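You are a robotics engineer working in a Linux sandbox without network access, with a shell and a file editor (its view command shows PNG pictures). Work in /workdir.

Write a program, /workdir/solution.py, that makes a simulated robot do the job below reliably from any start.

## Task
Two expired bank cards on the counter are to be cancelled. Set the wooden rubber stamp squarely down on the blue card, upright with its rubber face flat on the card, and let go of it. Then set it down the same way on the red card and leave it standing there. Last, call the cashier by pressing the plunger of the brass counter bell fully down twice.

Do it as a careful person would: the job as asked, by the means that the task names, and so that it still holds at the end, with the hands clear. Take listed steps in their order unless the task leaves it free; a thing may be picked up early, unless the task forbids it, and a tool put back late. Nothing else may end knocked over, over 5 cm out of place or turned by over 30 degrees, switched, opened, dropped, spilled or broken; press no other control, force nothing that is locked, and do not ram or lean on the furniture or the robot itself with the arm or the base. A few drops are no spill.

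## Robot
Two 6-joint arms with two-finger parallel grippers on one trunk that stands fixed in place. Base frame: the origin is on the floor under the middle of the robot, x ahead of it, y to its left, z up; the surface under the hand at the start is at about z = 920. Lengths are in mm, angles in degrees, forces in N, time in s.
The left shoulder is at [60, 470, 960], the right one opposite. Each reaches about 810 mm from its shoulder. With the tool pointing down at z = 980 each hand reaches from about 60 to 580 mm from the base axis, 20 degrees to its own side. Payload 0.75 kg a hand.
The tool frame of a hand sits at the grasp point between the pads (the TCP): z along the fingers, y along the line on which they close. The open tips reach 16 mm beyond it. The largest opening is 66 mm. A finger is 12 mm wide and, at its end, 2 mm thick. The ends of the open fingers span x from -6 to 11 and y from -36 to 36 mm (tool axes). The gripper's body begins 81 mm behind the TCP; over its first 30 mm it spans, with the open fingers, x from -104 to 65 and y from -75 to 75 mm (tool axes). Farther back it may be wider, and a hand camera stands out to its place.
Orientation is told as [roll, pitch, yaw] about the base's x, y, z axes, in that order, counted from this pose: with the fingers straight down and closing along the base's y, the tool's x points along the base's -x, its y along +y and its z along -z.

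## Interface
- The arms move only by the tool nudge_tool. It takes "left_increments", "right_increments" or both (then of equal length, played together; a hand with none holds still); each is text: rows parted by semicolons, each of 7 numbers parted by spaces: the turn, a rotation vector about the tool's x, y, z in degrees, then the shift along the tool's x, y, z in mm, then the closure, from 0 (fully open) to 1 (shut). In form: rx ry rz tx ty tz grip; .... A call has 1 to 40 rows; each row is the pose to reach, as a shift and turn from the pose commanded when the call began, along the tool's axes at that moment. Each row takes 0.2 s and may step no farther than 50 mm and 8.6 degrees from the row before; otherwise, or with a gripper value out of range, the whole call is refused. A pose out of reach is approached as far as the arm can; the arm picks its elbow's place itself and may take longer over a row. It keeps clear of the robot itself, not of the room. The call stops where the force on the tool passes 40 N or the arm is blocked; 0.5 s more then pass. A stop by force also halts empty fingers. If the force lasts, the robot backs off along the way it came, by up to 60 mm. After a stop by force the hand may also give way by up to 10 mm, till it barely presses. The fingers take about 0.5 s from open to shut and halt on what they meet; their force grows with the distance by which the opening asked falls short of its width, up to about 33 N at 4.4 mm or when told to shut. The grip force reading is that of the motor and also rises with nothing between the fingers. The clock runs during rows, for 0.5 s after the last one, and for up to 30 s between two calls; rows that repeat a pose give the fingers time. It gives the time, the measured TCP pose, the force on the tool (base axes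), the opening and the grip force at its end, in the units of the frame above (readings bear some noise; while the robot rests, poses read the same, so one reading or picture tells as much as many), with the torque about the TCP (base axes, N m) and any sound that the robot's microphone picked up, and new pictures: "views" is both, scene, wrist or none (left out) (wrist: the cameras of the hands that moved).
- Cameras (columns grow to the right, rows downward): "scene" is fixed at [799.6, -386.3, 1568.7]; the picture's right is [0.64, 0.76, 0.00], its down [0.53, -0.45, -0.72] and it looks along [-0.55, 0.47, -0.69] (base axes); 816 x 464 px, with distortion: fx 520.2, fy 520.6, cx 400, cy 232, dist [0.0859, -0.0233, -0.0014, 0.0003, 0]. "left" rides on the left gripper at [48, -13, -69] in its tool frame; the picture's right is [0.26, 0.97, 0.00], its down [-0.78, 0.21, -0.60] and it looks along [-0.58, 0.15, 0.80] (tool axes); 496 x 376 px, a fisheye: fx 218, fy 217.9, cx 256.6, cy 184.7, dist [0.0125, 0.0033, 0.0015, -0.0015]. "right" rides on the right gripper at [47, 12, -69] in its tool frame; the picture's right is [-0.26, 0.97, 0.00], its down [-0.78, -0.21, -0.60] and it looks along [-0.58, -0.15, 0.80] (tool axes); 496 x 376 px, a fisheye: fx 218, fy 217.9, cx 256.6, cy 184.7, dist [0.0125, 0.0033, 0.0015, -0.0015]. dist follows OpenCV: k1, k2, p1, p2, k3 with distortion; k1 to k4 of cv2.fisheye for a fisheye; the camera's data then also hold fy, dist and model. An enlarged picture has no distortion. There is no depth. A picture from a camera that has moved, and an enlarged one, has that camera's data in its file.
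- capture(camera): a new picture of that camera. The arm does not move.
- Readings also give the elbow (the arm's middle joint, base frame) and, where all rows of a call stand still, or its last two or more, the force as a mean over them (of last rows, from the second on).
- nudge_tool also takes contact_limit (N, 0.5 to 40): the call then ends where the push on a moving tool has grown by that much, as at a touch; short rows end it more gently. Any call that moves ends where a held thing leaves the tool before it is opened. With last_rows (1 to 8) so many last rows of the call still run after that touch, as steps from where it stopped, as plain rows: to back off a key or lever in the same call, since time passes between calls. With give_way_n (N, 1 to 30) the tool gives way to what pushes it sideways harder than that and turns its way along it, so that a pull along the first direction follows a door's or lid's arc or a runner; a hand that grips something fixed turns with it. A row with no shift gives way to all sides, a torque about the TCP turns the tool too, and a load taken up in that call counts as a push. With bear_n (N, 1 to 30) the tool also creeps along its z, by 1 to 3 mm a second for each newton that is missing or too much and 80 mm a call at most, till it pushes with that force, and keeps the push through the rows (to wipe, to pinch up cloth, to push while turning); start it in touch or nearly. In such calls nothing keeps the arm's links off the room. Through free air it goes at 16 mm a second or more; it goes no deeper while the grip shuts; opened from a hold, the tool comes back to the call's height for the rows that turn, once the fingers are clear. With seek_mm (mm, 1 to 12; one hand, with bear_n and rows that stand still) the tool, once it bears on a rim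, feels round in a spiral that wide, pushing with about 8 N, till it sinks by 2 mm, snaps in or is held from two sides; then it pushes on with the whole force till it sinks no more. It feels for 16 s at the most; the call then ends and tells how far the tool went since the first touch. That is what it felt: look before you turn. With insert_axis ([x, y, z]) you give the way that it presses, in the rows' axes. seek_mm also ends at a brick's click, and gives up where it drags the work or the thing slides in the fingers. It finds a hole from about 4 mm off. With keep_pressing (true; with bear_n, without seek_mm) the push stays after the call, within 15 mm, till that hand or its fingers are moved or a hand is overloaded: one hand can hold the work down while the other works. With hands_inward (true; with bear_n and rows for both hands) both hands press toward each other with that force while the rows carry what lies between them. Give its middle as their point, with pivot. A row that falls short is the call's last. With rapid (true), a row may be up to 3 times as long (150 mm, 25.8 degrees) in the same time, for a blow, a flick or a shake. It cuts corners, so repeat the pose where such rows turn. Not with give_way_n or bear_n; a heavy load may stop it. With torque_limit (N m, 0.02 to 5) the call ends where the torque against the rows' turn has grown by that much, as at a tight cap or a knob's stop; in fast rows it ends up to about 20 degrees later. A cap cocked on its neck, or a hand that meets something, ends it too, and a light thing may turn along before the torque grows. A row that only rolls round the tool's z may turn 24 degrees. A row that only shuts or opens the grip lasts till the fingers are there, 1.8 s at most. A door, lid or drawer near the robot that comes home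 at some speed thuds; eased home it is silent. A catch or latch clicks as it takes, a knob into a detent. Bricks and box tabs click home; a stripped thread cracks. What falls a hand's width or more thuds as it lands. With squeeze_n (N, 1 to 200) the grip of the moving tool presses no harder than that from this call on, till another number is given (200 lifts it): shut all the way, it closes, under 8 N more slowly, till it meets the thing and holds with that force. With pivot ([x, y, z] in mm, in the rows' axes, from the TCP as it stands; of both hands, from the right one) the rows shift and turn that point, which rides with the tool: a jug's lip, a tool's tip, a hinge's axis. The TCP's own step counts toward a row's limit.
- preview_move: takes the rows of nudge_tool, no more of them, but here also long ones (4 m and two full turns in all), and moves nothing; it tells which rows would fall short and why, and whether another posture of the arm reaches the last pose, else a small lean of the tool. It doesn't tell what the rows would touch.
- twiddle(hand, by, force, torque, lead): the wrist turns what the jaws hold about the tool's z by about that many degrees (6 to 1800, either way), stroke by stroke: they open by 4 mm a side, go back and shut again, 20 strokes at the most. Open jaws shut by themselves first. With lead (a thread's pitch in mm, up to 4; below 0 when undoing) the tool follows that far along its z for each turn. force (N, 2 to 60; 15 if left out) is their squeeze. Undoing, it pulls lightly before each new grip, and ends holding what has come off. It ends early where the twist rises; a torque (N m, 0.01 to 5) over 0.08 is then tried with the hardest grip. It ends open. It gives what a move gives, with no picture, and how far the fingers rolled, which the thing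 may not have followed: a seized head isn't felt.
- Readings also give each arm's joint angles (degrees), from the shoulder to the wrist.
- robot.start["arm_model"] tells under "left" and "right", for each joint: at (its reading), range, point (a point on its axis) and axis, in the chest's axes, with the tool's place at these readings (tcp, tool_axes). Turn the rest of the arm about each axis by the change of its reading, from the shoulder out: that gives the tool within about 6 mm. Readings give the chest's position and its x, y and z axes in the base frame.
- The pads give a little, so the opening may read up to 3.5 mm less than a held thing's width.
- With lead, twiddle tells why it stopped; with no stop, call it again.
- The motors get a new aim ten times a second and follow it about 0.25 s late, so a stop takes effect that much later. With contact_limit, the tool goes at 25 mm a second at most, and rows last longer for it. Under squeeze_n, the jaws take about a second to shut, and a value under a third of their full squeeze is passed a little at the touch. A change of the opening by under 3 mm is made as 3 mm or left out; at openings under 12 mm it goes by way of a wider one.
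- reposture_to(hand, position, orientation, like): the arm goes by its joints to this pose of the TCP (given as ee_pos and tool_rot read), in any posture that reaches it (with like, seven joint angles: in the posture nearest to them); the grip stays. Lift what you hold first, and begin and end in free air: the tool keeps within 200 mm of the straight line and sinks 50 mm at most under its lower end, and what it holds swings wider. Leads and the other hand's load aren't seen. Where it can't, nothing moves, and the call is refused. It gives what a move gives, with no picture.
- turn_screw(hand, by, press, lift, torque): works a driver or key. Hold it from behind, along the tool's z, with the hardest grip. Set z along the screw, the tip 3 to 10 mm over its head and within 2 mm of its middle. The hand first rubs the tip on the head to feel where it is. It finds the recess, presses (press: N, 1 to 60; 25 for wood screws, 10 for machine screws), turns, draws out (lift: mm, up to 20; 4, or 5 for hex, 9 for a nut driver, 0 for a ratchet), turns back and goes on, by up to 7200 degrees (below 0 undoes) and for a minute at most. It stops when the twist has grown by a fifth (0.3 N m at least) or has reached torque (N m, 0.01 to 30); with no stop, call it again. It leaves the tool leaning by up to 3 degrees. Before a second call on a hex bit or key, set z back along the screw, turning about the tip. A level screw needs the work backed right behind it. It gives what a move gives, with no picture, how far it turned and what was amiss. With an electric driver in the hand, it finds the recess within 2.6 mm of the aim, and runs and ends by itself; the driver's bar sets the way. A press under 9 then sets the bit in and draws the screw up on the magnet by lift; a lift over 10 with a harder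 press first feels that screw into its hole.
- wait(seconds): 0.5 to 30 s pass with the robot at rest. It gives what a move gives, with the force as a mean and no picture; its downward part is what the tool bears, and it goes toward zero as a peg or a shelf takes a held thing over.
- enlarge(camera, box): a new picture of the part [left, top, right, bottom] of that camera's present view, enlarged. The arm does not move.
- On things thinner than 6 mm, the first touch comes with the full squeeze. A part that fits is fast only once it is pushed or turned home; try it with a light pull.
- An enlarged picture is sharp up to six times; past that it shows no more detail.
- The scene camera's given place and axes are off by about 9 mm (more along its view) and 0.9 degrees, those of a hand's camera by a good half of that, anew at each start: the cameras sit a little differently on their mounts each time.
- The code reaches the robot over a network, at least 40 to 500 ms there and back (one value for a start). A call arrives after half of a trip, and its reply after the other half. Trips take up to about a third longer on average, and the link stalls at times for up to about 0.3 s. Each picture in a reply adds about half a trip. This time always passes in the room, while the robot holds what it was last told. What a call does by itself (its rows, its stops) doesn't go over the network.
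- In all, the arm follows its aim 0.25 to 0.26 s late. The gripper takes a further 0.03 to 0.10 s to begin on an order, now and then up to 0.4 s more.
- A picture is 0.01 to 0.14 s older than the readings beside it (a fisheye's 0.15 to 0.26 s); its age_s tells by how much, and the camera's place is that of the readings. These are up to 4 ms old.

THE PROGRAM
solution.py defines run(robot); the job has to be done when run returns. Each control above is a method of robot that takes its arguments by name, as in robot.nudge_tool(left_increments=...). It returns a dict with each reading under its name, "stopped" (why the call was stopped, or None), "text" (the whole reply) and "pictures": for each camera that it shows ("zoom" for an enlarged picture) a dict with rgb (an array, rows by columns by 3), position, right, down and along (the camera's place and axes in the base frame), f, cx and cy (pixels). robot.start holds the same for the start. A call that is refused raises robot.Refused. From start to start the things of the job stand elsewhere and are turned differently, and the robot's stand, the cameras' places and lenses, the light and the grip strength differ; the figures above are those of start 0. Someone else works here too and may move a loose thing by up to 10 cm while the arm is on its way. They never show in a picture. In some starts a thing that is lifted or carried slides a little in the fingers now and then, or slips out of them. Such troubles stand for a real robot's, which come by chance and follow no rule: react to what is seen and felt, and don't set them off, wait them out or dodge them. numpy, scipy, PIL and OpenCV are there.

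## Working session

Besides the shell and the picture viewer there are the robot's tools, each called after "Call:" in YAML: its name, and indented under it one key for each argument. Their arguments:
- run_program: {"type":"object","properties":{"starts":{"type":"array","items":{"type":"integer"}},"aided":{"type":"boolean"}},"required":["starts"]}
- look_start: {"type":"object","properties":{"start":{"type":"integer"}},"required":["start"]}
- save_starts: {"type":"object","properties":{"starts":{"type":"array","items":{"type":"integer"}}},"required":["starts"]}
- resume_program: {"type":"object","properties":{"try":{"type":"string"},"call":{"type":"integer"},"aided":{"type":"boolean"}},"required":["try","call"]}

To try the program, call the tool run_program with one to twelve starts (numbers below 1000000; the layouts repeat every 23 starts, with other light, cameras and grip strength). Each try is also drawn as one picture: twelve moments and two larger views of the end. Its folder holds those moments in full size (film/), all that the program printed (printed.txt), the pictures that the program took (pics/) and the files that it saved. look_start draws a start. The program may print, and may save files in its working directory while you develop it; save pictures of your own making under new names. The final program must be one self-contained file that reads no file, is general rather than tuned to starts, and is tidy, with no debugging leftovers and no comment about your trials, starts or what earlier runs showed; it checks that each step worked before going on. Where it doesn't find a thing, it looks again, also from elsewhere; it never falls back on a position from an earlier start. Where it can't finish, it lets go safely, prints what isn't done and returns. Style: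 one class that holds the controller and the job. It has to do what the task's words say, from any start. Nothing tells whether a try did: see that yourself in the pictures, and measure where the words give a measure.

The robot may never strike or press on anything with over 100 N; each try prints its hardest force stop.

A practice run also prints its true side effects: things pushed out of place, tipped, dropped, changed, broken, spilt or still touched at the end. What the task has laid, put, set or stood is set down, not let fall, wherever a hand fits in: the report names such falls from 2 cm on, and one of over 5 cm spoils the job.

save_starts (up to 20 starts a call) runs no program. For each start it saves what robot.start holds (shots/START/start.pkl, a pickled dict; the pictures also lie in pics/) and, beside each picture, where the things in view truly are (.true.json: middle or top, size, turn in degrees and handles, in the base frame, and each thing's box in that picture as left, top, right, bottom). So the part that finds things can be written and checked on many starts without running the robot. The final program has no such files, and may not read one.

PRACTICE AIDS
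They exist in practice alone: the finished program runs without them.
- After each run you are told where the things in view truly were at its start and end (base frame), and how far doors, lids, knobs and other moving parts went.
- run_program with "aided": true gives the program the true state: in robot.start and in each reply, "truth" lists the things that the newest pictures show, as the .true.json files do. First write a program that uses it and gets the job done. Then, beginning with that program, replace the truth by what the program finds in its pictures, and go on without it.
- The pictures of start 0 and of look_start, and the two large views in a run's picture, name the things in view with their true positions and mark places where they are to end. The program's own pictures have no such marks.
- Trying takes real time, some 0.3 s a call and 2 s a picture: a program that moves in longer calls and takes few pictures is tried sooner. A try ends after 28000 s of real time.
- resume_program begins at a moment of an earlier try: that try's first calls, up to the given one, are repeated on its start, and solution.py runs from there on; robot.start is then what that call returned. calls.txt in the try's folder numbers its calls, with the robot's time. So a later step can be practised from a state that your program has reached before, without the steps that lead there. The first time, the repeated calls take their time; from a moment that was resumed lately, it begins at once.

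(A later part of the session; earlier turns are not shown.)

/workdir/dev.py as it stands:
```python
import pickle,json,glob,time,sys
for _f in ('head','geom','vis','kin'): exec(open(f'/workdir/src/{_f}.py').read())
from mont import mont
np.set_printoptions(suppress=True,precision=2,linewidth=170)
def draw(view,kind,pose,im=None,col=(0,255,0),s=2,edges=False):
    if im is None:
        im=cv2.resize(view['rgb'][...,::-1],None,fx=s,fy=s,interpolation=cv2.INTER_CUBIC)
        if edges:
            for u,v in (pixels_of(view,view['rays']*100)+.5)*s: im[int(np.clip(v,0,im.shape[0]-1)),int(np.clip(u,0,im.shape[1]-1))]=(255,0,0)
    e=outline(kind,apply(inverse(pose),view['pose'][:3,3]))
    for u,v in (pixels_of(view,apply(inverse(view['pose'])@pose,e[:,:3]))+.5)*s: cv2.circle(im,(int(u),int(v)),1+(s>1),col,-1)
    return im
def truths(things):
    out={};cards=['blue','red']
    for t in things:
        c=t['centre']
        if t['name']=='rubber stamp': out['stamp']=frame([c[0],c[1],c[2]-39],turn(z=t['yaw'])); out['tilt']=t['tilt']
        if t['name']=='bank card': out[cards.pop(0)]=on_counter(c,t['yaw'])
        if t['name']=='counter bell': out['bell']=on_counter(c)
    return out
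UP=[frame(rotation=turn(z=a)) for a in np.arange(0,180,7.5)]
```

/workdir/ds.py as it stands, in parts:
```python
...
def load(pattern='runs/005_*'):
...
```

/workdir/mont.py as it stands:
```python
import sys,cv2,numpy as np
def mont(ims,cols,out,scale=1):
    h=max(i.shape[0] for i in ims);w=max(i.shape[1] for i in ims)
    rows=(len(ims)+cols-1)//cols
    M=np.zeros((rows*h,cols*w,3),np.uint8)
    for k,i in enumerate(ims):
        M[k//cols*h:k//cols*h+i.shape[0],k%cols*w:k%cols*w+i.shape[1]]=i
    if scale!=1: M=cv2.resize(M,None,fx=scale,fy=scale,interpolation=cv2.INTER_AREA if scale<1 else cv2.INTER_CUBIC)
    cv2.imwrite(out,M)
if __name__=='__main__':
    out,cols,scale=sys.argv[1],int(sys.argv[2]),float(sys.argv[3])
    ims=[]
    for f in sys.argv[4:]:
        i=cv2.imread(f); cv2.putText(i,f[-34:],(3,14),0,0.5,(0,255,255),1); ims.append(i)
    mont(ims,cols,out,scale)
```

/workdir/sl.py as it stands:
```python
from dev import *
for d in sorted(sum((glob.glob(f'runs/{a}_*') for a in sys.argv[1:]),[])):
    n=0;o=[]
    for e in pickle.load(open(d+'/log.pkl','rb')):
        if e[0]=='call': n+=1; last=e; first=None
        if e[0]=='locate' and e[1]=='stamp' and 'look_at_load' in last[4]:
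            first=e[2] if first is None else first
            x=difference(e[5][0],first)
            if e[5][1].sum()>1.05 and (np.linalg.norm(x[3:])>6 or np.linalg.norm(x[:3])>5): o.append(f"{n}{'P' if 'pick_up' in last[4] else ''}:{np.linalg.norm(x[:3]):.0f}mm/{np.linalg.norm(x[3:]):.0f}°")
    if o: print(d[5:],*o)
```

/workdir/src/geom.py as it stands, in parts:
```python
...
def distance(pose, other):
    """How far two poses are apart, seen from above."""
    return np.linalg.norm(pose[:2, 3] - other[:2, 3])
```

Call:
run_program:
  starts: [78,70,80,93,100,101,104,110]
  aided: true

```text
start 78: the program ran to its end; ended at 161 s after 115 calls; force stops 0; side effects: none; picture: runs/011_start78/film.png
truly, at the start (base frame, mm): rubber stamp middle [388.0, 146.0, 959.0], turned -165.0 degrees; bank card middle [453.0, -63.0, 920.0], turned 35.0 degrees; bank card middle [326.0, -141.0, 920.0], turned -77.0 degrees; bell plunger middle [507.0, 170.0, 978.0], slid to -0.0 (shut 0.0, open 7.0); fifty banknote middle [400.0, 320.0, 921.0], its own corners [[433.0, 255.0, 920.0], [433.0, 385.0, 920.0], [367.0, 385.0, 920.0], [367.0, 255.0, 921.0]], 100% lying open; counter bell middle [507.0, 170.0, 944.0], turned 90.0 degrees
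truly, at the end (base frame, mm): rubber stamp middle [326.0, -138.0, 960.0], turned -77.0 degrees; bank card middle [453.0, -63.0, 920.0], turned 35.0 degrees; bank card middle [326.0, -141.0, 920.0], turned -76.0 degrees; bell plunger middle [510.0, 168.0, 978.0], slid to -0.0 (shut 0.0, open 7.0); fifty banknote middle [400.0, 320.0, 921.0], its own corners [[433.0, 255.0, 920.0], [433.0, 385.0, 920.0], [367.0, 385.0, 920.0], [367.0, 255.0, 921.0]], 100% lying open; counter bell middle [510.0, 168.0, 944.0], turned 90.0 degrees
truly, parts that move: bell plunger slides from 0 (shut) to 7 (open) mm: -0 at the start, -0 to 7 on the way, -0 at the end; till void key slides from 0 (shut) to 4 (open) mm: -0 at the start, -0 to -0 on the way, -0 at the end; till cash key slides from 0 (shut) to 4 (open) mm: -0 at the start, -0 to -0 on the way, -0 at the end; till clear key slides from 0 (shut) to 4 (open) mm: -0 at the start, -0 to -0 on the way, -0 at the end; till 9 key slides from 0 (shut) to 4 (open) mm: -0 at the start, -0 to -0 on the way, -0 at the end; till no sale key slides from 0 (shut) to 4 (open) mm: -0 at the start, -0 to -0 on the way, -0 at the end; till item key slides from 0 (shut) to 4 (open) mm: -0 at the start, -0 to -0 on the way, -0 at the end; till 8 key slides from 0 (shut) to 4 (open) mm: -0 at the start, -0 to -0 on the way, -0 at the end

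start 70: the program ran to its end; ended at 198 s after 113 calls; force stops 0; side effects: none; picture: runs/011_start70/film.png
truly, at the start (base frame, mm): rubber stamp middle [334.0, 31.0, 959.0], turned -95.0 degrees; bank card middle [475.0, 39.0, 920.0], turned -59.0 degrees; bank card middle [370.0, -104.0, 920.0], turned 35.0 degrees; bell plunger middle [426.0, 170.0, 978.0], slid to -0.0 (shut 0.0, open 7.0); counter bell middle [426.0, 170.0, 944.0], turned 90.0 degrees; fifty banknote middle [400.0, 320.0, 921.0], its own corners [[433.0, 255.0, 920.0], [433.0, 385.0, 920.0], [367.0, 385.0, 920.0], [367.0, 255.0, 921.0]], 100% lying open; delivery note middle [630.0, 370.0, 920.0], its own corners [[707.0, 323.0, 920.0], [700.0, 428.0, 920.0], [553.0, 417.0, 920.0], [560.0, 312.0, 920.0]], 100% lying open
truly, at the end (base frame, mm): rubber stamp middle [371.0, -103.0, 960.0], turned -145.0 degrees; bank card middle [475.0, 39.0, 920.0], turned -59.0 degrees; bank card middle [370.0, -104.0, 920.0], turned 35.0 degrees; bell plunger middle [427.0, 169.0, 978.0], slid to -0.0 (shut 0.0, open 7.0); fifty banknote middle [400.0, 320.0, 921.0], its own corners [[433.0, 255.0, 920.0], [433.0, 385.0, 920.0], [367.0, 385.0, 920.0], [367.0, 255.0, 921.0]], 100% lying open; counter bell middle [427.0, 169.0, 944.0], turned 90.0 degrees
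truly, parts that move: bell plunger slides from 0 (shut) to 7 (open) mm: -0 at the start, -0 to 7 on the way, -0 at the end; till cash key slides from 0 (shut) to 4 (open) mm: -0 at the start, -0 to -0 on the way, -0 at the end

start 80: the program ran to its end; ended at 176 s after 151 calls; force stops 0; side effects: none; picture: runs/011_start80/film.png
truly, at the start (base frame, mm): rubber stamp middle [440.0, 59.0, 959.0], turned -88.0 degrees; bank card middle [462.0, -116.0, 920.0], turned -35.0 degrees; bank card middle [499.0, -314.0, 920.0], turned 155.0 degrees; bell plunger middle [529.0, 70.0, 978.0], slid to -0.0 (shut 0.0, open 7.0); counter bell middle [529.0, 70.0, 944.0], turned 90.0 degrees; fifty banknote middle [500.0, 220.0, 921.0], its own corners [[533.0, 155.0, 920.0], [533.0, 285.0, 920.0], [467.0, 285.0, 920.0], [467.0, 155.0, 921.0]], 100% lying open
truly, at the end (base frame, mm): rubber stamp middle [500.0, -312.0, 960.0], turned -25.0 degrees; bank card middle [462.0, -116.0, 920.0], turned -35.0 degrees; bank card middle [499.0, -314.0, 920.0], turned 155.0 degrees; bell plunger middle [532.0, 68.0, 978.0], slid to -0.0 (shut 0.0, open 7.0); fifty banknote middle [500.0, 220.0, 921.0], its own corners [[533.0, 155.0, 920.0], [533.0, 285.0, 920.0], [467.0, 285.0, 920.0], [467.0, 155.0, 921.0]], 100% lying open; counter bell middle [532.0, 68.0, 944.0], turned 90.0 degrees
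truly, parts that move: bell plunger slides from 0 (shut) to 7 (open) mm: -0 at the start, -0 to 7 on the way, -0 at the end; cash drawer slides from 0 (shut) to 170 (open) mm: 1 at the start, 1 to 1 on the way, 1 at the end; till void key slides from 0 (shut) to 4 (open) mm: -0 at the start, -0 to -0 on the way, -0 at the end; till clear key slides from 0 (shut) to 4 (open) mm: -0 at the start, -0 to -0 on the way, -0 at the end; till 9 key slides from 0 (shut) to 4 (open) mm: -0 at the start, -0 to -0 on the way, -0 at the end; till item key slides from 0 (shut) to 4 (open) mm: -0 at the start, -0 to -0 on the way, -0 at the end; till no sale key slides from 0 (shut) to 4 (open) mm: -0 at the start, -0 to -0 on the way, -0 at the end; till cash key slides from 0 (shut) to 4 (open) mm: -0 at the start, -0 to -0 on the way, -0 at the end

start 93: the program ran to its end; ended at 159 s after 123 calls; force stops 0; side effects: none; picture: runs/011_start93/film.png
truly, at the start (base frame, mm): rubber stamp middle [334.0, 31.0, 959.0], turned -95.0 degrees; bank card middle [475.0, 39.0, 920.0], turned -59.0 degrees; bank card middle [370.0, -104.0, 920.0], turned 35.0 degrees; bell plunger middle [426.0, 170.0, 978.0], slid to -0.0 (shut 0.0, open 7.0); counter bell middle [426.0, 170.0, 944.0], turned 90.0 degrees; fifty banknote middle [400.0, 320.0, 921.0], its own corners [[433.0, 255.0, 920.0], [433.0, 385.0, 920.0], [367.0, 385.0, 920.0], [367.0, 255.0, 921.0]], 100% lying open; delivery note middle [630.0, 370.0, 920.0], its own corners [[707.0, 323.0, 920.0], [700.0, 428.0, 920.0], [553.0, 417.0, 920.0], [560.0, 312.0, 920.0]], 100% lying open
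truly, at the end (base frame, mm): rubber stamp middle [371.0, -104.0, 960.0], turned -144.0 degrees; bank card middle [475.0, 39.0, 920.0], turned -59.0 degrees; bank card middle [370.0, -104.0, 920.0], turned 35.0 degrees; bell plunger middle [427.0, 169.0, 978.0], slid to -0.0 (shut 0.0, open 7.0); fifty banknote middle [400.0, 320.0, 921.0], its own corners [[433.0, 255.0, 920.0], [433.0, 385.0, 920.0], [367.0, 385.0, 920.0], [367.0, 255.0, 921.0]], 100% lying open; counter bell middle [427.0, 169.0, 944.0], turned 90.0 degrees
truly, parts that move: bell plunger slides from 0 (shut) to 7 (open) mm: -0 at the start, -0 to 7 on the way, -0 at the end; cash drawer slides from 0 (shut) to 170 (open) mm: 1 at the start, 1 to 1 on the way, 1 at the end; till cash key slides from 0 (shut) to 4 (open) mm: -0 at the start, -0 to -0 on the way, -0 at the end

start 100: the program ran to its end; ended at 131 s after 90 calls; force stops 0; side effects: none; picture: runs/011_start100/film.png
truly, at the start (base frame, mm): rubber stamp middle [370.0, 150.0, 959.0], turned 90.0 degrees; bank card middle [470.0, 16.0, 920.0], turned -48.0 degrees; bank card middle [385.0, -163.0, 920.0], turned -178.0 degrees; bell plunger middle [470.0, 220.0, 978.0], slid to -0.0 (shut 0.0, open 7.0); counter bell middle [470.0, 220.0, 944.0], turned 90.0 degrees; fifty banknote middle [450.0, 370.0, 921.0], its own corners [[483.0, 305.0, 920.0], [483.0, 435.0, 920.0], [417.0, 435.0, 920.0], [417.0, 305.0, 921.0]], 100% lying open
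truly, at the end (base frame, mm): rubber stamp middle [385.0, -164.0, 960.0], turned -179.0 degrees; bank card middle [470.0, 16.0, 920.0], turned -48.0 degrees; bank card middle [385.0, -163.0, 920.0], turned -178.0 degrees; bell plunger middle [471.0, 219.0, 978.0], slid to -0.0 (shut 0.0, open 7.0); fifty banknote middle [450.0, 370.0, 921.0], its own corners [[483.0, 305.0, 920.0], [483.0, 435.0, 920.0], [417.0, 435.0, 920.0], [417.0, 305.0, 921.0]], 100% lying open; counter bell middle [471.0, 219.0, 944.0], turned 90.0 degrees
truly, parts that move: bell plunger slides from 0 (shut) to 7 (open) mm: -0 at the start, -0 to 7 on the way, -0 at the end; till cash key slides from 0 (shut) to 4 (open) mm: -0 at the start, -0 to -0 on the way, -0 at the end

start 101: the program ran to its end; ended at 202 s after 114 calls; force stops 0; side effects: none; picture: runs/011_start101/film.png
truly, at the start (base frame, mm): rubber stamp middle [388.0, 146.0, 959.0], turned -165.0 degrees; bank card middle [453.0, -63.0, 920.0], turned 35.0 degrees; bank card middle [326.0, -141.0, 920.0], turned -77.0 degrees; bell plunger middle [507.0, 170.0, 978.0], slid to -0.0 (shut 0.0, open 7.0); counter bell middle [507.0, 170.0, 944.0], turned 90.0 degrees; fifty banknote middle [400.0, 320.0, 921.0], its own corners [[433.0, 255.0, 920.0], [433.0, 385.0, 920.0], [367.0, 385.0, 920.0], [367.0, 255.0, 921.0]], 100% lying open
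truly, at the end (base frame, mm): rubber stamp middle [327.0, -140.0, 960.0], turned -77.0 degrees; bank card middle [453.0, -63.0, 920.0], turned 35.0 degrees; bank card middle [326.0, -141.0, 920.0], turned -77.0 degrees; bell plunger middle [509.0, 168.0, 978.0], slid to -0.0 (shut 0.0, open 7.0); fifty banknote middle [400.0, 320.0, 921.0], its own corners [[433.0, 255.0, 920.0], [433.0, 385.0, 920.0], [367.0, 385.0, 920.0], [367.0, 255.0, 921.0]], 100% lying open; counter bell middle [509.0, 168.0, 944.0], turned 90.0 degrees
truly, parts that move: bell plunger slides from 0 (shut) to 7 (open) mm: -0 at the start, -0 to 7 on the way, -0 at the end; till void key slides from 0 (shut) to 4 (open) mm: -0 at the start, -0 to -0 on the way, -0 at the end; till cash key slides from 0 (shut) to 4 (open) mm: -0 at the start, -0 to -0 on the way, -0 at the end; till clear key slides from 0 (shut) to 4 (open) mm: -0 at the start, -0 to -0 on the way, -0 at the end; till 9 key slides from 0 (shut) to 4 (open) mm: -0 at the start, -0 to -0 on the way, -0 at the end; till no sale key slides from 0 (shut) to 4 (open) mm: -0 at the start, -0 to -0 on the way, -0 at the end; till item key slides from 0 (shut) to 4 (open) mm: -0 at the start, -0 to -0 on the way, -0 at the end; till 8 key slides from 0 (shut) to 4 (open) mm: -0 at the start, -0 to -0 on the way, -0 at the end

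start 104: the program ran to its end; ended at 131 s after 88 calls; force stops 0; side effects: none; picture: runs/011_start104/film.png
truly, at the start (base frame, mm): rubber stamp middle [352.0, 59.0, 959.0], turned -120.0 degrees; bank card middle [475.0, -74.0, 920.0], turned 133.0 degrees; bank card middle [415.0, -283.0, 920.0], turned -50.0 degrees; bell plunger middle [443.0, 70.0, 978.0], slid to -0.0 (shut 0.0, open 7.0); counter bell middle [443.0, 70.0, 944.0], turned 90.0 degrees; fifty banknote middle [400.0, 220.0, 921.0], its own corners [[433.0, 155.0, 920.0], [433.0, 285.0, 920.0], [367.0, 285.0, 920.0], [367.0, 155.0, 921.0]], 100% lying open
truly, at the end (base frame, mm): rubber stamp middle [416.0, -284.0, 960.0], turned 131.0 degrees; bank card middle [475.0, -74.0, 920.0], turned 133.0 degrees; bank card middle [415.0, -283.0, 920.0], turned -50.0 degrees; bell plunger middle [445.0, 67.0, 978.0], slid to -0.0 (shut 0.0, open 7.0); fifty banknote middle [400.0, 220.0, 921.0], its own corners [[433.0, 155.0, 920.0], [433.0, 285.0, 920.0], [367.0, 285.0, 920.0], [367.0, 155.0, 921.0]], 100% lying open; counter bell middle [445.0, 67.0, 944.0], turned 90.0 degrees
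truly, parts that move: bell plunger slides from 0 (shut) to 7 (open) mm: -0 at the start, -0 to 7 on the way, -0 at the end; till cash key slides from 0 (shut) to 4 (open) mm: -0 at the start, -0 to -0 on the way, -0 at the end

start 110: the program ran to its end; ended at 143 s after 114 calls; force stops 0; side effects: none; picture: runs/011_start110/film.png
truly, at the start (base frame, mm): rubber stamp middle [326.0, 2.0, 959.0], turned 41.0 degrees; bank card middle [502.0, -18.0, 920.0], turned 91.0 degrees; bank card middle [461.0, -229.0, 920.0], turned 135.0 degrees; bell plunger middle [429.0, 120.0, 978.0], slid to -0.0 (shut 0.0, open 7.0); counter bell middle [429.0, 120.0, 944.0], turned 90.0 degrees; fifty banknote middle [400.0, 270.0, 921.0], its own corners [[433.0, 205.0, 920.0], [433.0, 335.0, 920.0], [367.0, 335.0, 920.0], [367.0, 205.0, 921.0]], 100% lying open
truly, at the end (base frame, mm): rubber stamp middle [462.0, -229.0, 960.0], turned 134.0 degrees; bank card middle [502.0, -18.0, 920.0], turned 90.0 degrees; bank card middle [461.0, -229.0, 920.0], turned 135.0 degrees; bell plunger middle [430.0, 119.0, 978.0], slid to -0.0 (shut 0.0, open 7.0); fifty banknote middle [400.0, 270.0, 921.0], its own corners [[433.0, 205.0, 920.0], [433.0, 335.0, 920.0], [367.0, 335.0, 920.0], [367.0, 205.0, 921.0]], 100% lying open; counter bell middle [430.0, 119.0, 944.0], turned 90.0 degrees
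truly, parts that move: bell plunger slides from 0 (shut) to 7 (open) mm: -0 at the start, -0 to 7 on the way, -0 at the end; cash drawer slides from 0 (shut) to 170 (open) mm: 1 at the start, 1 to 1 on the way, 1 at the end; till void key slides from 0 (shut) to 4 (open) mm: -0 at the start, -0 to -0 on the way, -0 at the end; till cash key slides from 0 (shut) to 4 (open) mm: -0 at the start, -0 to -0 on the way, -0 at the end; till clear key slides from 0 (shut) to 4 (open) mm: -0 at the start, -0 to -0 on the way, -0 at the end; till no sale key slides from 0 (shut) to 4 (open) mm: -0 at the start, -0 to -0 on the way, -0 at the end; till 9 key slides from 0 (shut) to 4 (open) mm: -0 at the start, -0 to -0 on the way, -0 at the end; till item key slides from 0 (shut) to 4 (open) mm: -0 at the start, -0 to -0 on the way, -0 at the end
```

```bash
cd /workdir && python3 sm.py 011 | cut -c1-230; python3 sl.py 011
```

```text
70 196s 113 lB2/0° lB91/43° rR1/0°  h25 h27 h21 tilt 6 bell 7c,7,0,7c,7,0 look 0 weak 0  
78 160s 115 lB88/13° rB3/2° rR3/1°  h25 h25 h31 tilt 4 bell 7c,7,0,7c,7,0 look 0 weak 3  
80 176s 151 lB115/31° rB2/1° rR2/0°  h25 h25 h28 h26 tilt 6 bell 6c,7,0,6c,7,0 look 2 weak 9  
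93 158s 123 lB2/-1° lR90/-44° rR1/-1°  h24 h26 h20 tilt 6 bell 7c,7,0,7c,7,0 look 0 weak 11  
100 131s 90 lB2/0° rR1/1°  h20 h32 tilt 5 bell 7c,7,0,7c,7,0 look 0 weak 6  
101 200s 114 lB90/13° rB1/0° rR1/0°  h26 h27 h32 tilt 4 bell 7c,7,0,7c,7,0 look 0 weak 0  
104 131s 88 rB1/0° rR1/-1°  h12 h29 tilt 5 bell 7c,7,0,7c,7,0 look 0 weak 2  
110 142s 114 lB2/-1° rR1/1°  h28 h27 h28 tilt 2 bell 7c,7,0,7c,7,0 look 0 weak 14  
```

```bash
cd /workdir && cat > x8.py <<'E'
from dev import *
D=[];K=[];H=[]
for d in glob.glob('runs/01[01]_*')+glob.glob('runs/00[89]_*'):
    st=None
    for e in pickle.load(open(d+'/log.pkl','rb')):
        if e[0]=='call': last=e
        if e[0]=='locate' and 'check_left_standing' in last[4]:
            ok=e[5][1].min()>.45 and e[5][1].sum()>1.25
            if 'scan' not in last[4]: K.append((e[1],ok))
            if e[1]=='stamp': st=e[5][0] if ok else None
            elif ok and st is not None: D.append(distance(st,e[5][0]))
            if ok: H.append(distance(e[5][0],e[2]))
import collections
print(np.percentile(D,[50,90,97,100]),np.percentile(H,[50,90,97,100]),collections.Counter(K))
E
python3 x8.py; sed -n '1,3p;100,106p' runs/011_start110/calls.txt | cut -c1-200; ls runs/011_start110/pics | head -4
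```

```text
[ 2.57  5.55  9.15 10.96] [ 4.24 18.74 21.23 23.4 ] Counter({('stamp', np.True_): 71, ('card', np.True_): 67, ('card', np.False_): 5, ('stamp', np.False_): 1})
1 0.1 s capture
2 0.8 s capture
3 6.5 s nudge_tool
100 121.8 s enlarge
101 124.3 s nudge_tool
102 125.5 s nudge_tool
103 127.3 s nudge_tool
104 128.3 s nudge_tool
105 128.4 s enlarge
106 130.9 s nudge_tool
000_left.json
000_left.png
000_right.json
000_right.png
```

```bash
cd /workdir && wc -l src/*.py && cat src/head.py
```

```text
   88 src/data.py
   31 src/devtail.py
   83 src/geom.py
   59 src/head.py
   40 src/hooks.py
  616 src/job.py
   81 src/kin.py
  307 src/vis.py
 1305 total
"""Stamp the blue card, then the red card, then ring the counter bell twice.

Things are found by fitting their outlines to the edges in a picture. The scene
camera gives the layout. The working hand's camera, calibrated on the fingers,
then measures each thing against them, so that the arm's own errors cancel.
Poses are 4 x 4 matrices; lengths are in mm and angles in degrees.
"""
import itertools

import cv2
import numpy as np
from scipy.spatial import cKDTree
from scipy.spatial.transform import Rotation

COUNTER_Z = 920.0
WORK_AREA = np.array([[250.0, -460.0], [640.0, 330.0]])

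# The things. Each has its origin in the middle of its underside, and z up.
KIND = {"stamp": "stamp", "blue card": "card", "red card": "card", "bell": "bell"}
OTHER_CARD = {"blue card": "red card", "red card": "blue card"}
CARD_HALF = np.array([43.0, 27.2])
BLOCK_HALF = np.array([31.0, 15.1, 7.0])
BLOCK_Z, BLOCK_ROUNDING = 10.0, 2.9
KNOB_RADIUS, KNOB_Z = 15.85, 62.5
CAP_RADIUS, CAP_Z = 13.1, 71.5
NECK = np.array([[8.7, 17.0], [6.8, 35.8], [15.05, 57.0]])  # radius, z
FACE_POINTS = np.array([(x, y, 0) for x in (-31, -10, 10, 31) for y in (-15, 15)], float)
BELL_RINGS = np.array([[47.6, 5.3], [41.85, 15.7]])  # radius, z
DOME_RADIUS, DOME_Z = 41.9, 11.6
PLUNGER_RADIUS, PLUNGER_TOP, PLUNGER_TRAVEL = 10.8, 64.2, 7.0

# The robot. Points of the hand are in the tool's frame, with the fingers open.
SIDE = {"left": 1, "right": -1}
UPPER_ARM, FOREARM, WRIST_TO_TCP = 305.8, 300.0, 199.7
REACH = 553.0
FULL_GAP = 66.0
FINGER_CORNERS = np.array([(9.5, 32.9, 16), (0.1, 32.9, 16), (-24.5, 39.7, -52), (3.7, 34.6, -1.1),
                           (-15.6, 40, -55.4), (11.6, 38.6, -41), (16, 40, -55.4), (9.5, 35.6, 16),
                           (19.5, 56.1, -32.3)])
FINGER_EDGES = ((0, 1), (1, 2), (3, 4), (3, 5), (4, 6), (7, 8))
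SHUT_TIP = np.array([7.5, 0.0, 16.0])
HAND_POINTS = np.array(
    [(x, side * y, z) for side in (-1, 1) for z, y, xs in (
        (16, 35, (0, 10)), (0, 42, (-6, 13)), (-16, 49, (-12, 16)), (-32, 56, (-18, 20)),
        (-52, 64, (-25, 32))) for x in xs]
    + [(x, y, -81) for x in (-30, 15, 65) for y in (-75, -38, 0, 38, 75)]
    + [(x, y, z) for x, z in ((58, -60), (-65, -81), (-104, -81), (-130, -105)) for y in (-25, 0, 25)],
    float)

# The way of working.
CARRY_HEIGHT = 26.0
HOVER = 95.0
NEARNESS_PRICES = ((3, 60), (8, 10), (14, 3), (22, 1))  # a margin round a thing, the cost of entering it
ROUGH = np.array([10.0, 10, 8, 3, 3, 4])  # how far a pose may be off: three shifts, three turns
CLOSE = np.array([4.0, 4, 4, 2, 2, 2])
IN_HAND = np.array([5.0, 5, 5, 4, 4, 4])
CLEARLY = 0.45, 1.25  # how much of an outline has to show: the share of each of its two parts, their sum
FAIRLY = 0.3, 1.05
BARELY = -1.0, 0.65
```

```bash
cd /workdir && sed -n 1,420p src/job.py
```

```text
class Clerk:
    """The controller of both arms, and the job. A step that goes wrong raises RuntimeError."""

    def __init__(self, robot):
        start = robot.start
        self.robot, self.readings = robot, dict(start)
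        self.shoulder = {hand: np.add(start["arm_model"][hand]["point"][1], start["chest position"])
                         for hand in SIDE}
        self.aim = {hand: self.tool(hand) for hand in SIDE}
        self.gap = dict.fromkeys(SIDE, FULL_GAP)
        self.mount = {hand: inverse(self.tool(hand)) @ camera_pose(start["pictures"][hand]) for hand in SIDE}
        self.scene_camera = camera_pose(start["pictures"]["scene"])
        self.calibrated = set()
        self.places, self.seen_by = {}, {}
        self.grip = None  # the tool's pose in the frame of the stamp, while that is held
        self.picked_at = None
        self.clicks = self.presses = 0
        self.to_do = ["blue card", "red card", "bell"]

    # ------------------------------------------------------------ moving

    def tool(self, hand):
        rotation = Rotation.from_euler("xyz", self.readings[hand + "_tool_rot"], degrees=True)
        return frame(self.readings[hand + "_ee_pos"], rotation.as_matrix() @ turn(y=180))

    def play(self, hand, aims, gaps=None):
        """Command a series of poses and finger gaps."""
        rows = list(zip(aims, itertools.repeat(self.gap[hand]) if gaps is None else gaps))
        for first in range(0, len(rows), 40):
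            back, lines = inverse(self.aim[hand]), []
            for aim, gap in rows[first:first + 40]:
                step = back @ aim
                numbers = np.r_[turn_of(step[:3, :3]), step[:3, 3], 1 - gap / FULL_GAP]
                lines.append(" ".join(f"{number:.3f}" for number in numbers))
            reply = self.robot.nudge_tool(**{hand + "_increments": ";".join(lines)})
            self.readings.update(reply)
            self.aim[hand], self.gap[hand] = aim, gap
            self.clicks += "click" in str(reply.get("heard"))
            if reply["stopped"]:
                self.aim[hand] = self.tool(hand)
                raise RuntimeError(reply["stopped"])

    def follow(self, hand, path, touching=False):
        """Take the tool through poses, aiming each joint ahead by as much as it will trail."""
        shoulder = self.shoulder[hand]
        start = turning_point = joints_of(shoulder, self.tool(hand))
        lag = joints_of(shoulder, self.aim[hand]) - start
        last_ways = np.sign(lag - usual_lag(start, 0))
        unusual = lag - usual_lag(start, last_ways)
        ways, aims = np.zeros(6), [self.aim[hand]]
        for pose in path:
            joints = joints_of(shoulder, pose)
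            moved = np.abs(joints - turning_point) > 0.12
            ways = np.where(moved, np.sign(joints - turning_point), ways)
            turning_point = np.where(moved, joints, turning_point)
            kept = unusual * (ways == last_ways) * (unusual * ways > 0) * np.exp(-np.abs(joints - start) / 2)
            aims.append(tool_of(shoulder, joints + np.where(ways, usual_lag(joints, ways) + kept, lag)))
        self.play(hand, in_rows(aims + aims[-1:]))
        off = np.linalg.norm(difference(self.tool(hand), pose))
        if not touching:
            # The rows are relative, so what is left of a miss tells where the robot's aim really is.
            trust = 1.0 if off > 7 else 0.25 * (np.abs(joints - start)[1:3] > 3).all()
            miss = joints_of(shoulder, self.tool(hand)) - joints
            self.aim[hand] = tool_of(shoulder, joints_of(shoulder, aims[-1]) + trust * miss)
        if off > 35:
            raise RuntimeError(f"the {hand} hand did not get where it was sent")

    def move(self, hand, goal, speed=12.0, touching=False):
        """Go in a straight line, at up to speed mm a row."""
        start = self.tool(hand)
        change = difference(goal, start)
        shares = eased(max(np.linalg.norm(change[:3]) / speed, np.linalg.norm(change[3:]) / 5))
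        self.follow(hand, [changed(start, change * share) for share in shares], touching)

    def travel(self, hand, goal):
        """Go by the joints from one high pose to another, without dipping between."""
        shoulder, start = self.shoulder[hand], self.tool(hand)
        first, last = joints_of(shoulder, start), joints_of(shoulder, within_reach(shoulder, goal))
        path = [tool_of(shoulder, first + share * (last - first)) for share in eased(np.abs(last - first).max() / 6)]
        for pose in path:
            pose[2, 3] = max(pose[2, 3], min(start[2, 3], goal[2, 3]))
        self.follow(hand, [within_reach(shoulder, pose) for pose in path])

    def push_down(self, hand, way):
        """Aim lower by way, and tell how far the tool sank."""
        height = self.tool(hand)[2, 3]
        self.play(hand, [shifted(self.aim[hand], [0, 0, -way * share]) for share in (0.5, 1, 1)])
        return height - self.tool(hand)[2, 3]

    def set_fingers(self, hand, gaps):
        self.play(hand, [self.aim[hand]] * len(gaps), gaps)

    def back_off(self, hand):
        """Draw the hand back along its fingers till it is above everything that stands near."""
        tool = self.tool(hand)
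        way = (COUNTER_Z + 140 - tool[2, 3]) / max(-tool[2, 2], 0.5)
        if way > 20:
            near, far = (within_reach(self.shoulder[hand], backed(tool, step)) for step in (min(way, 45), way))
            self.move(hand, near)
            self.move(hand, far, 20)

    def park(self, hand):
        """Bring a hand to rest beside the work, keeping level where something may overhang it."""
        side = SIDE[hand]
        rest = frame([220, 330 * side, 1110], tool_rotation(-35 * side, 10))
        tool = self.tool(hand)
        if side * tool[1, 3] > 360:
            for y in (tool[1, 3], rest[1, 3]):
                self.move(hand, frame([rest[0, 3], y, tool[2, 3]], tool[:3, :3]), 25)
        if np.linalg.norm(difference(self.tool(hand), rest)) > 20:
            self.back_off(hand)
            self.travel(hand, rest)

    # ------------------------------------------------------------ looking

    def camera(self, camera):
        return self.tool(camera) @ self.mount[camera] if camera in SIDE else self.scene_camera

    def wide_view(self, camera):
        return make_view(self.robot.capture(camera=camera)["pictures"][camera], self.camera(camera))

    def close_view(self, camera, things):
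        """An enlarged view round things at given poses; None if the camera doesn't face them."""
        picture, eye = self.robot.start["pictures"][camera], self.camera(camera)
        points = np.vstack([apply(inverse(eye) @ pose, outline(KIND[name], (inverse(pose) @ eye)[:3, 3])[:, :3])
                            for name, pose in things.items()])
        points = points[unit(points)[:, 2] > 0.5]
        if len(points) < 30:
            return None
        pixels = pixels_of(picture, points)
        margin = min(28 * picture["f"] / np.linalg.norm(points.mean(0)), 30)
        box = np.clip([pixels.min(0) - margin, pixels.max(0) + margin], 0, picture["rgb"].shape[1::-1])
        if np.ptp(box, axis=0).min() < 2 * margin:
            return None
        reply = self.robot.enlarge(camera=camera, box=box.astype(int).ravel().tolist())
        return make_view(reply["pictures"]["zoom"], eye)

    def calibrate(self, hand):
        """Find where a hand's camera truly sits, from how it sees the open fingers."""
        if hand in self.calibrated:
            return
        view, fingers = dict(self.wide_view(hand), pose=self.mount[hand]), np.eye(4)
        for spread in (5.0, 4.0, 3.0):
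            fingers, shares = locate(view, "fingers", frame(fingers[:3, 3]), np.repeat([spread, 0.35], 3))
        if shares.min() > 0.55:
            self.mount[hand] = inverse(fingers) @ self.mount[hand]
            self.calibrated.add(hand)

    def measure(self, camera, name, guess, doubt=ROUGH, need=CLEARLY):
        """The pose of a thing near a guess, noted as its place; None if it isn't seen there."""
        view = self.close_view(camera, {name: guess})
        stamp = None if name == "stamp" else self.places.get("stamp")
        pose = view and recognise(view, name, guess, doubt, need, stamp)
        if pose is not None:
            self.note(name, pose, camera)
        return pose

    def note(self, name, pose, camera):
        self.places[name], self.seen_by[name] = at_rest(pose), camera

    def shift_scene(self, change):
        """Shift the scene camera level, and with it the places that it gave."""
        shift = np.r_[change[:2], 0]
        self.scene_camera = shifted(self.scene_camera, shift)
        self.places.update({name: shifted(place, shift) for name, place in self.places.items()
                            if self.seen_by[name] == "scene"})

    def align(self, hand, near):
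        """Make the scene camera agree with a hand's, on the nearest thing that both of them see."""
        for name in sorted(self.places, key=lambda name: distance(self.places[name], near)):
            pose = self.measure("scene", name, self.places[name])
            if pose is not None and self.look_again(name, [hand]):
                self.shift_scene(difference(self.places[name], pose))
                return

    def scan(self, camera, names, area=WORK_AREA):
        """Search an area for things, and check each likely place in an enlarged view."""
        view = self.wide_view(camera)
        if camera in SIDE:
            below, height = view["pose"][:2, 3], view["pose"][2, 3] - COUNTER_Z
            area = np.clip(area, below - 1.3 * height, below + 1.3 * height)
        if np.ptp(area, axis=0).min() < 10:
            return
        for name in names:
            for guess in self.likely_places(view, name, area):
                if self.measure(camera, name, guess) is not None:
                    break

    def likely_places(self, view, name, area):
        origin = frame([0, 0, -COUNTER_Z])
        upright = [frame(rotation=turn(z=yaw)) for yaw in np.arange(0, 1 if name == "bell" else 180, 7.5)]
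        other = self.places.get(OTHER_CARD.get(name))
        for guess in search(view, KIND[name], area, upright, 6 if name in OTHER_CARD else 2):
            colour = card_shown(view, guess) if name in OTHER_CARD else name
            if colour == name or colour == "pale" and other is not None and distance(guess, other) > 50:
                yield guess
        if name == "stamp":
            yield from search(view, "stamp", area, [origin @ lying((0, 0), way) for way in range(0, 360, 8)], 3)

    def survey(self, needed):
        """Find the things afresh: with the scene camera, then with the hands from several places."""
        self.places = {}
        lookouts = [None, ("right", -200), ("left", 130), ("right", -30), ("right", -340), ("left", 250)]
        for lookout in lookouts:
            cameras = ["scene"]
            if lookout:
                hand, y = lookout
                self.make_room_for(hand)
                self.travel(hand, frame([400, y, 1100], tool_rotation(-35 * SIDE[hand], 15)))
                self.calibrate(hand)
                cameras.append(hand)
            for camera in cameras:
                order = ("stamp", "bell", "red card", "blue card", "red card")
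                self.scan(camera, (name for name in order if name not in self.places))
                if all(name in self.places for name in [*self.to_do, "stamp"]):
                    return
        for name in needed:
            if name not in self.places:
                raise RuntimeError(f"the {name} was not found")

    def look_again(self, name, cameras):
        """Look for a thing at its place and round about, and tell if it was seen. If not, the place stays."""
        place = self.places.get(name)
        if place is None:
            return False
        if any(self.measure(camera, name, place) is not None for camera in cameras):
            return True
        for camera in cameras:
            self.scan(camera, [name], place[:2, 3] + [[-130], [130]])
            if self.places[name] is not place:
                return True
        return False

    def layout(self):
        return np.array([(place - self.places["stamp"])[:2, 3] for place in self.places.values()])

    def look_at_load(self, hand, others=()):
        """Measure how the stamp sits in the fingers. Gives the view and the stamp's pose."""
        self.check_hold(hand)
        tool = self.tool(hand)
        guesses = [tool @ frame(rotation=turn(y=swing)) @ inverse(self.grip) for swing in (0, 14, -14, 28, -28)]
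        view = self.close_view(hand, dict(others, stamp=guesses[0]))
        for need, guess in itertools.product((CLEARLY, FAIRLY), guesses):
            stamp = view and recognise(view, "stamp", guess, IN_HAND, need)
            if stamp is not None:
                self.grip, self.places["stamp"] = inverse(stamp) @ tool, stamp
                return view, stamp
        raise RuntimeError("the stamp does not show in the fingers")

    def holds(self, hand):
        return self.grip is not None and self.gap[hand] == 0 and self.readings[hand + "_finger_gap"] > 8

    def check_hold(self, hand):
        if not 20 < self.readings[hand + "_finger_gap"] < 36:
            raise RuntimeError("the fingers are not holding the knob")

    # ------------------------------------------------------------ planning

    def cost(self, hand, tool, obstacle, slack=0.0):
        """How bad a tool pose is, for the arm and for what stands round the hand."""
        cost = strain(self.shoulder[hand], tool, slack)
        if cost == np.inf:
            return cost
        points = apply(tool, HAND_POINTS)
        if points[:, 2].min() < COUNTER_Z + 5:
            return np.inf
        return cost + self.nearness(points, obstacle, slack)

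    def nearness(self, points, obstacle, slack):
        """A cost for points near a thing, or low down beyond the counter that is known to be free."""
        free = max(place[0, 3] for place in self.places.values()) + 30
        beyond = np.max(points[points[:, 2] < COUNTER_Z + 115, 0], initial=free) - free
        cost = (beyond / 12) ** 2
        if obstacle in self.places:
            local = apply(inverse(self.places[obstacle]), points)
            solid = in_bell if obstacle == "bell" else in_stamp
            cost += sum(price for margin, price in NEARNESS_PRICES if solid(local, margin * (1 + slack)).any())
        return cost

    def route(self, hand, grip, start, goals, lift=CARRY_HEIGHT):
        """The best low way for the stamp, round the bell and over the counter: its cost, tool poses and goal."""
        front = min(place[0, 3] for place in self.places.values())
        best = np.inf, None, None
        for goal, bulge in itertools.product(goals, (0, 25, -25, 50, -50, 80, -80, 115, -115)):
            change = difference(shifted(goal, [0, 0, lift]), start)
            way, angle = np.linalg.norm(change.reshape(2, 3), axis=1)
            across = np.r_[unit(change[[1, 0]] * [1, -1]), 0] * bulge
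            stamps = [shifted(changed(start, change * share), across * np.sin(np.pi * share))
                      for share in eased(max((way + abs(bulge)) / 16, angle / 5.5))]
            costs = [self.cost(hand, stamp @ grip, "bell", 1) + self.nearness(apply(stamp, FACE_POINTS), "bell", 1)
                     + (max(front - stamp[0, 3], 0) / 6) ** 2 for stamp in stamps]
            cost = max(costs) + np.mean(costs) + abs(bulge) / 25 + angle / 30
            if cost < best[0]:
                best = cost, [stamp @ grip for stamp in stamps], goal
        return best

    def effort(self, hand, grip, stamp, goals):
        return self.route(hand, grip, shifted(stamp, [0, 0, CARRY_HEIGHT]), goals)[0]

    def plan_grip(self, stamp, goals, slack):
        """The easiest hand, grip and goal for moving the stamp from a pose, or None."""
        limit, options = np.inf if slack else 30, []
        knob = frame([0, 0, KNOB_Z], stamp[:3, :3].T)
        pad = (2.5, 0, -2) if upright(stamp) else (4.5, 0, 7.5)
        leans = range(0, 50 if slack else 45, 5) if upright(stamp) else range(-45, 50, 5)
        for hand, heading, lean in itertools.product(SIDE, range(0, 360, 10), leans):
            grip = knob @ tool_on(0, heading, lean, pad)
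            askew, leaning = abs(grip[2, 1]), (lean - 18) / 10 if upright(stamp) else lean / 25
            cost = self.cost(hand, stamp @ grip, "bell", slack) + leaning ** 2 + (askew / 0.15) ** 2
            if cost < limit and askew < 0.55:
                options += [(cost + self.cost(hand, goal @ grip, "bell", slack) + distance(stamp, goal) / 50,
                             hand, grip, goal) for goal in goals]
        for cost, hand, grip, goal in sorted(options, key=lambda option: option[0])[:20]:
            if cost < limit and self.effort(hand, grip, stamp, [goal]) < 4 * limit:
                return hand, grip, goal
        return None

    def free_spots(self):
        """Places on the bare counter, between the things."""
        middles = np.array([place[:2, 3] for place in self.places.values()])
        others = np.array([place[:2, 3] for name, place in self.places.items() if name != "stamp"])
        low, high = middles.min(0) + [15, 0], middles.max(0) - [15, 0]
        spots = np.array(list(itertools.product(np.linspace(low[0], high[0], 4), np.linspace(low[1], high[1], 10))))
        room = np.linalg.norm(spots[:, None] - others, axis=2).min(1)
        return spots[room >= min(85, np.percentile(room, 75))]

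    def moves_toward(self, card, slack):
        """Plans, or None for those that fail, for the next move of the stamp; the better kinds come first."""
        stamp, spots = self.places["stamp"], self.free_spots()
        if not upright(stamp):
            yield self.plan_grip(stamp, [on_counter(spot, yaw) for spot in spots for yaw in range(0, 360, 30)], slack)
            yield self.plan_grip(stamp, [lying((x + 30, y), 180 - np.clip(y, -30, 30)) for x, y in spots], slack)
            return
        yield self.plan_grip(stamp, both_ways(card), slack)
        spots = sorted(spots, key=lambda spot: np.linalg.norm(spot - (card + stamp)[:2, 3] / 2))
        halfway = yaw_of(card) + wrapped(yaw_of(stamp) - yaw_of(card), 180) / 2
        for spot, yaw in itertools.product(spots, halfway + np.array([0, 45, -45])):
            stopover = on_counter(spot, yaw)
            yield self.plan_grip(stopover, both_ways(card), slack) and self.plan_grip(stamp, both_ways(stopover), slack)

    def plan_move(self, card):
        for slack in (0, 0.5):
            for plan in filter(None, self.moves_toward(card, slack)):
                return plan
        raise RuntimeError("the stamp or the card is out of reach")

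    def standoffs(self, hand):
        """Small shifts from a card that leave the hand's camera a good view of it, past the held stamp."""
        def drawback(shift):
            stamp = shifted(shift, [0, 0, CARRY_HEIGHT])
            view = dict(self.robot.start["pictures"][hand], pose=stamp @ self.grip @ self.mount[hand])
            parts = seen_outline(view, "card", np.eye(4), stamp)[:, 6]
            return np.linalg.norm(shift[:3, 3]) / 8 - min((parts == 0).sum(), (parts == 1).sum(), 22)
        shifts = [frame([x, y, 0]) for x, y in itertools.product(range(-45, 46, 15), repeat=2)
                  if self.grip[:2, 2] @ (x, y) < 3]
        return sorted(shifts, key=drawback)[:4]

    def plan_press(self):
        """The easiest hand and tool pose, in the bell's frame, for touching the plunger."""
        bell = self.places["bell"]
        touches = [(lean, tool_on(PLUNGER_TOP, heading, lean, SHUT_TIP))
                   for heading in range(0, 360, 10) for lean in range(5, 55, 5)]
        options = [(self.cost(hand, shifted(bell @ touch, [0, 0, 15]), "stamp") + (lean / 15) ** 2, hand, touch)
                   for hand in SIDE for lean, touch in touches]
        cost, hand, touch = min(options, key=lambda option: option[0])
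        if cost == np.inf:
            raise RuntimeError("the bell is out of reach")
        return hand, touch

    # ------------------------------------------------------------ handling

    def make_room_for(self, hand):
        self.park("left" if hand == "right" else "right")

    def hover(self, hand, name, offset):
        """Bring the open hand over a thing, in line with a tool pose in its frame, and give the thing's pose."""
        self.make_room_for(hand)
        self.gap[hand] = FULL_GAP
        place = self.places[name]
        tool = place @ offset
        self.travel(hand, backed(tool, max(HOVER, (COUNTER_Z + 135 - tool[2, 3]) / -tool[2, 2])))
        self.calibrate(hand)
        if hand not in self.calibrated:
            raise RuntimeError(f"the {hand} fingers do not show clearly")
        self.align(hand, place)
        if self.seen_by[name] != hand or self.places[name] is place:
            self.look_again(name, [hand])
        pose = self.measure(hand, name, self.places[name], need=FAIRLY)
        if pose is None or distance(pose, place) > 50:
            raise RuntimeError(f"the {name} is not where it was seen")
        return pose

    def line_up(self, hand, name, pose, offset, tolerance):
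        """Steer the tool by eye to a pose in a thing's frame. Gives the thing's pose as last seen."""
        for attempt in range(5):
            self.move(hand, within_reach(self.shoulder[hand], pose @ offset, 1))
            seen = self.measure(hand, name, pose, CLOSE, FAIRLY)
            if seen is None or distance(seen, pose) > 15:
                raise RuntimeError(f"the {name} is not where it was seen")
            self.shift_scene(difference(seen, pose))
            pose = seen
            miss = difference(self.tool(hand), pose @ offset)[:3] * [1, 1, 0.6]
            if np.linalg.norm(miss) < tolerance + 0.5 * attempt:
                return pose
        raise RuntimeError(f"the hand does not line up with the {name}")

    def pick_up(self, hand, stamp, grip):
        stamp = self.line_up(hand, "stamp", stamp, backed(grip, 50), 12)
        stamp = self.line_up(hand, "stamp", stamp, grip, 2.5)
        self.grip, self.picked_at = inverse(stamp) @ self.tool(hand), stamp
        self.set_fingers(hand, [54, 44, 38, 34, 30, 25, 15, 0, 0])
        self.check_hold(hand)
        self.move(hand, shifted(self.tool(hand), [0, 0, CARRY_HEIGHT]), 8)
        self.look_at_load(hand)

    def carry(self, hand, goals):
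        """Take the held stamp to above the easiest of the goals, and give that one."""
        self.look_again("bell", ["scene", hand])
        lift = CARRY_HEIGHT + self.picked_at[2, 3] - at_rest(self.picked_at)[2, 3]
```

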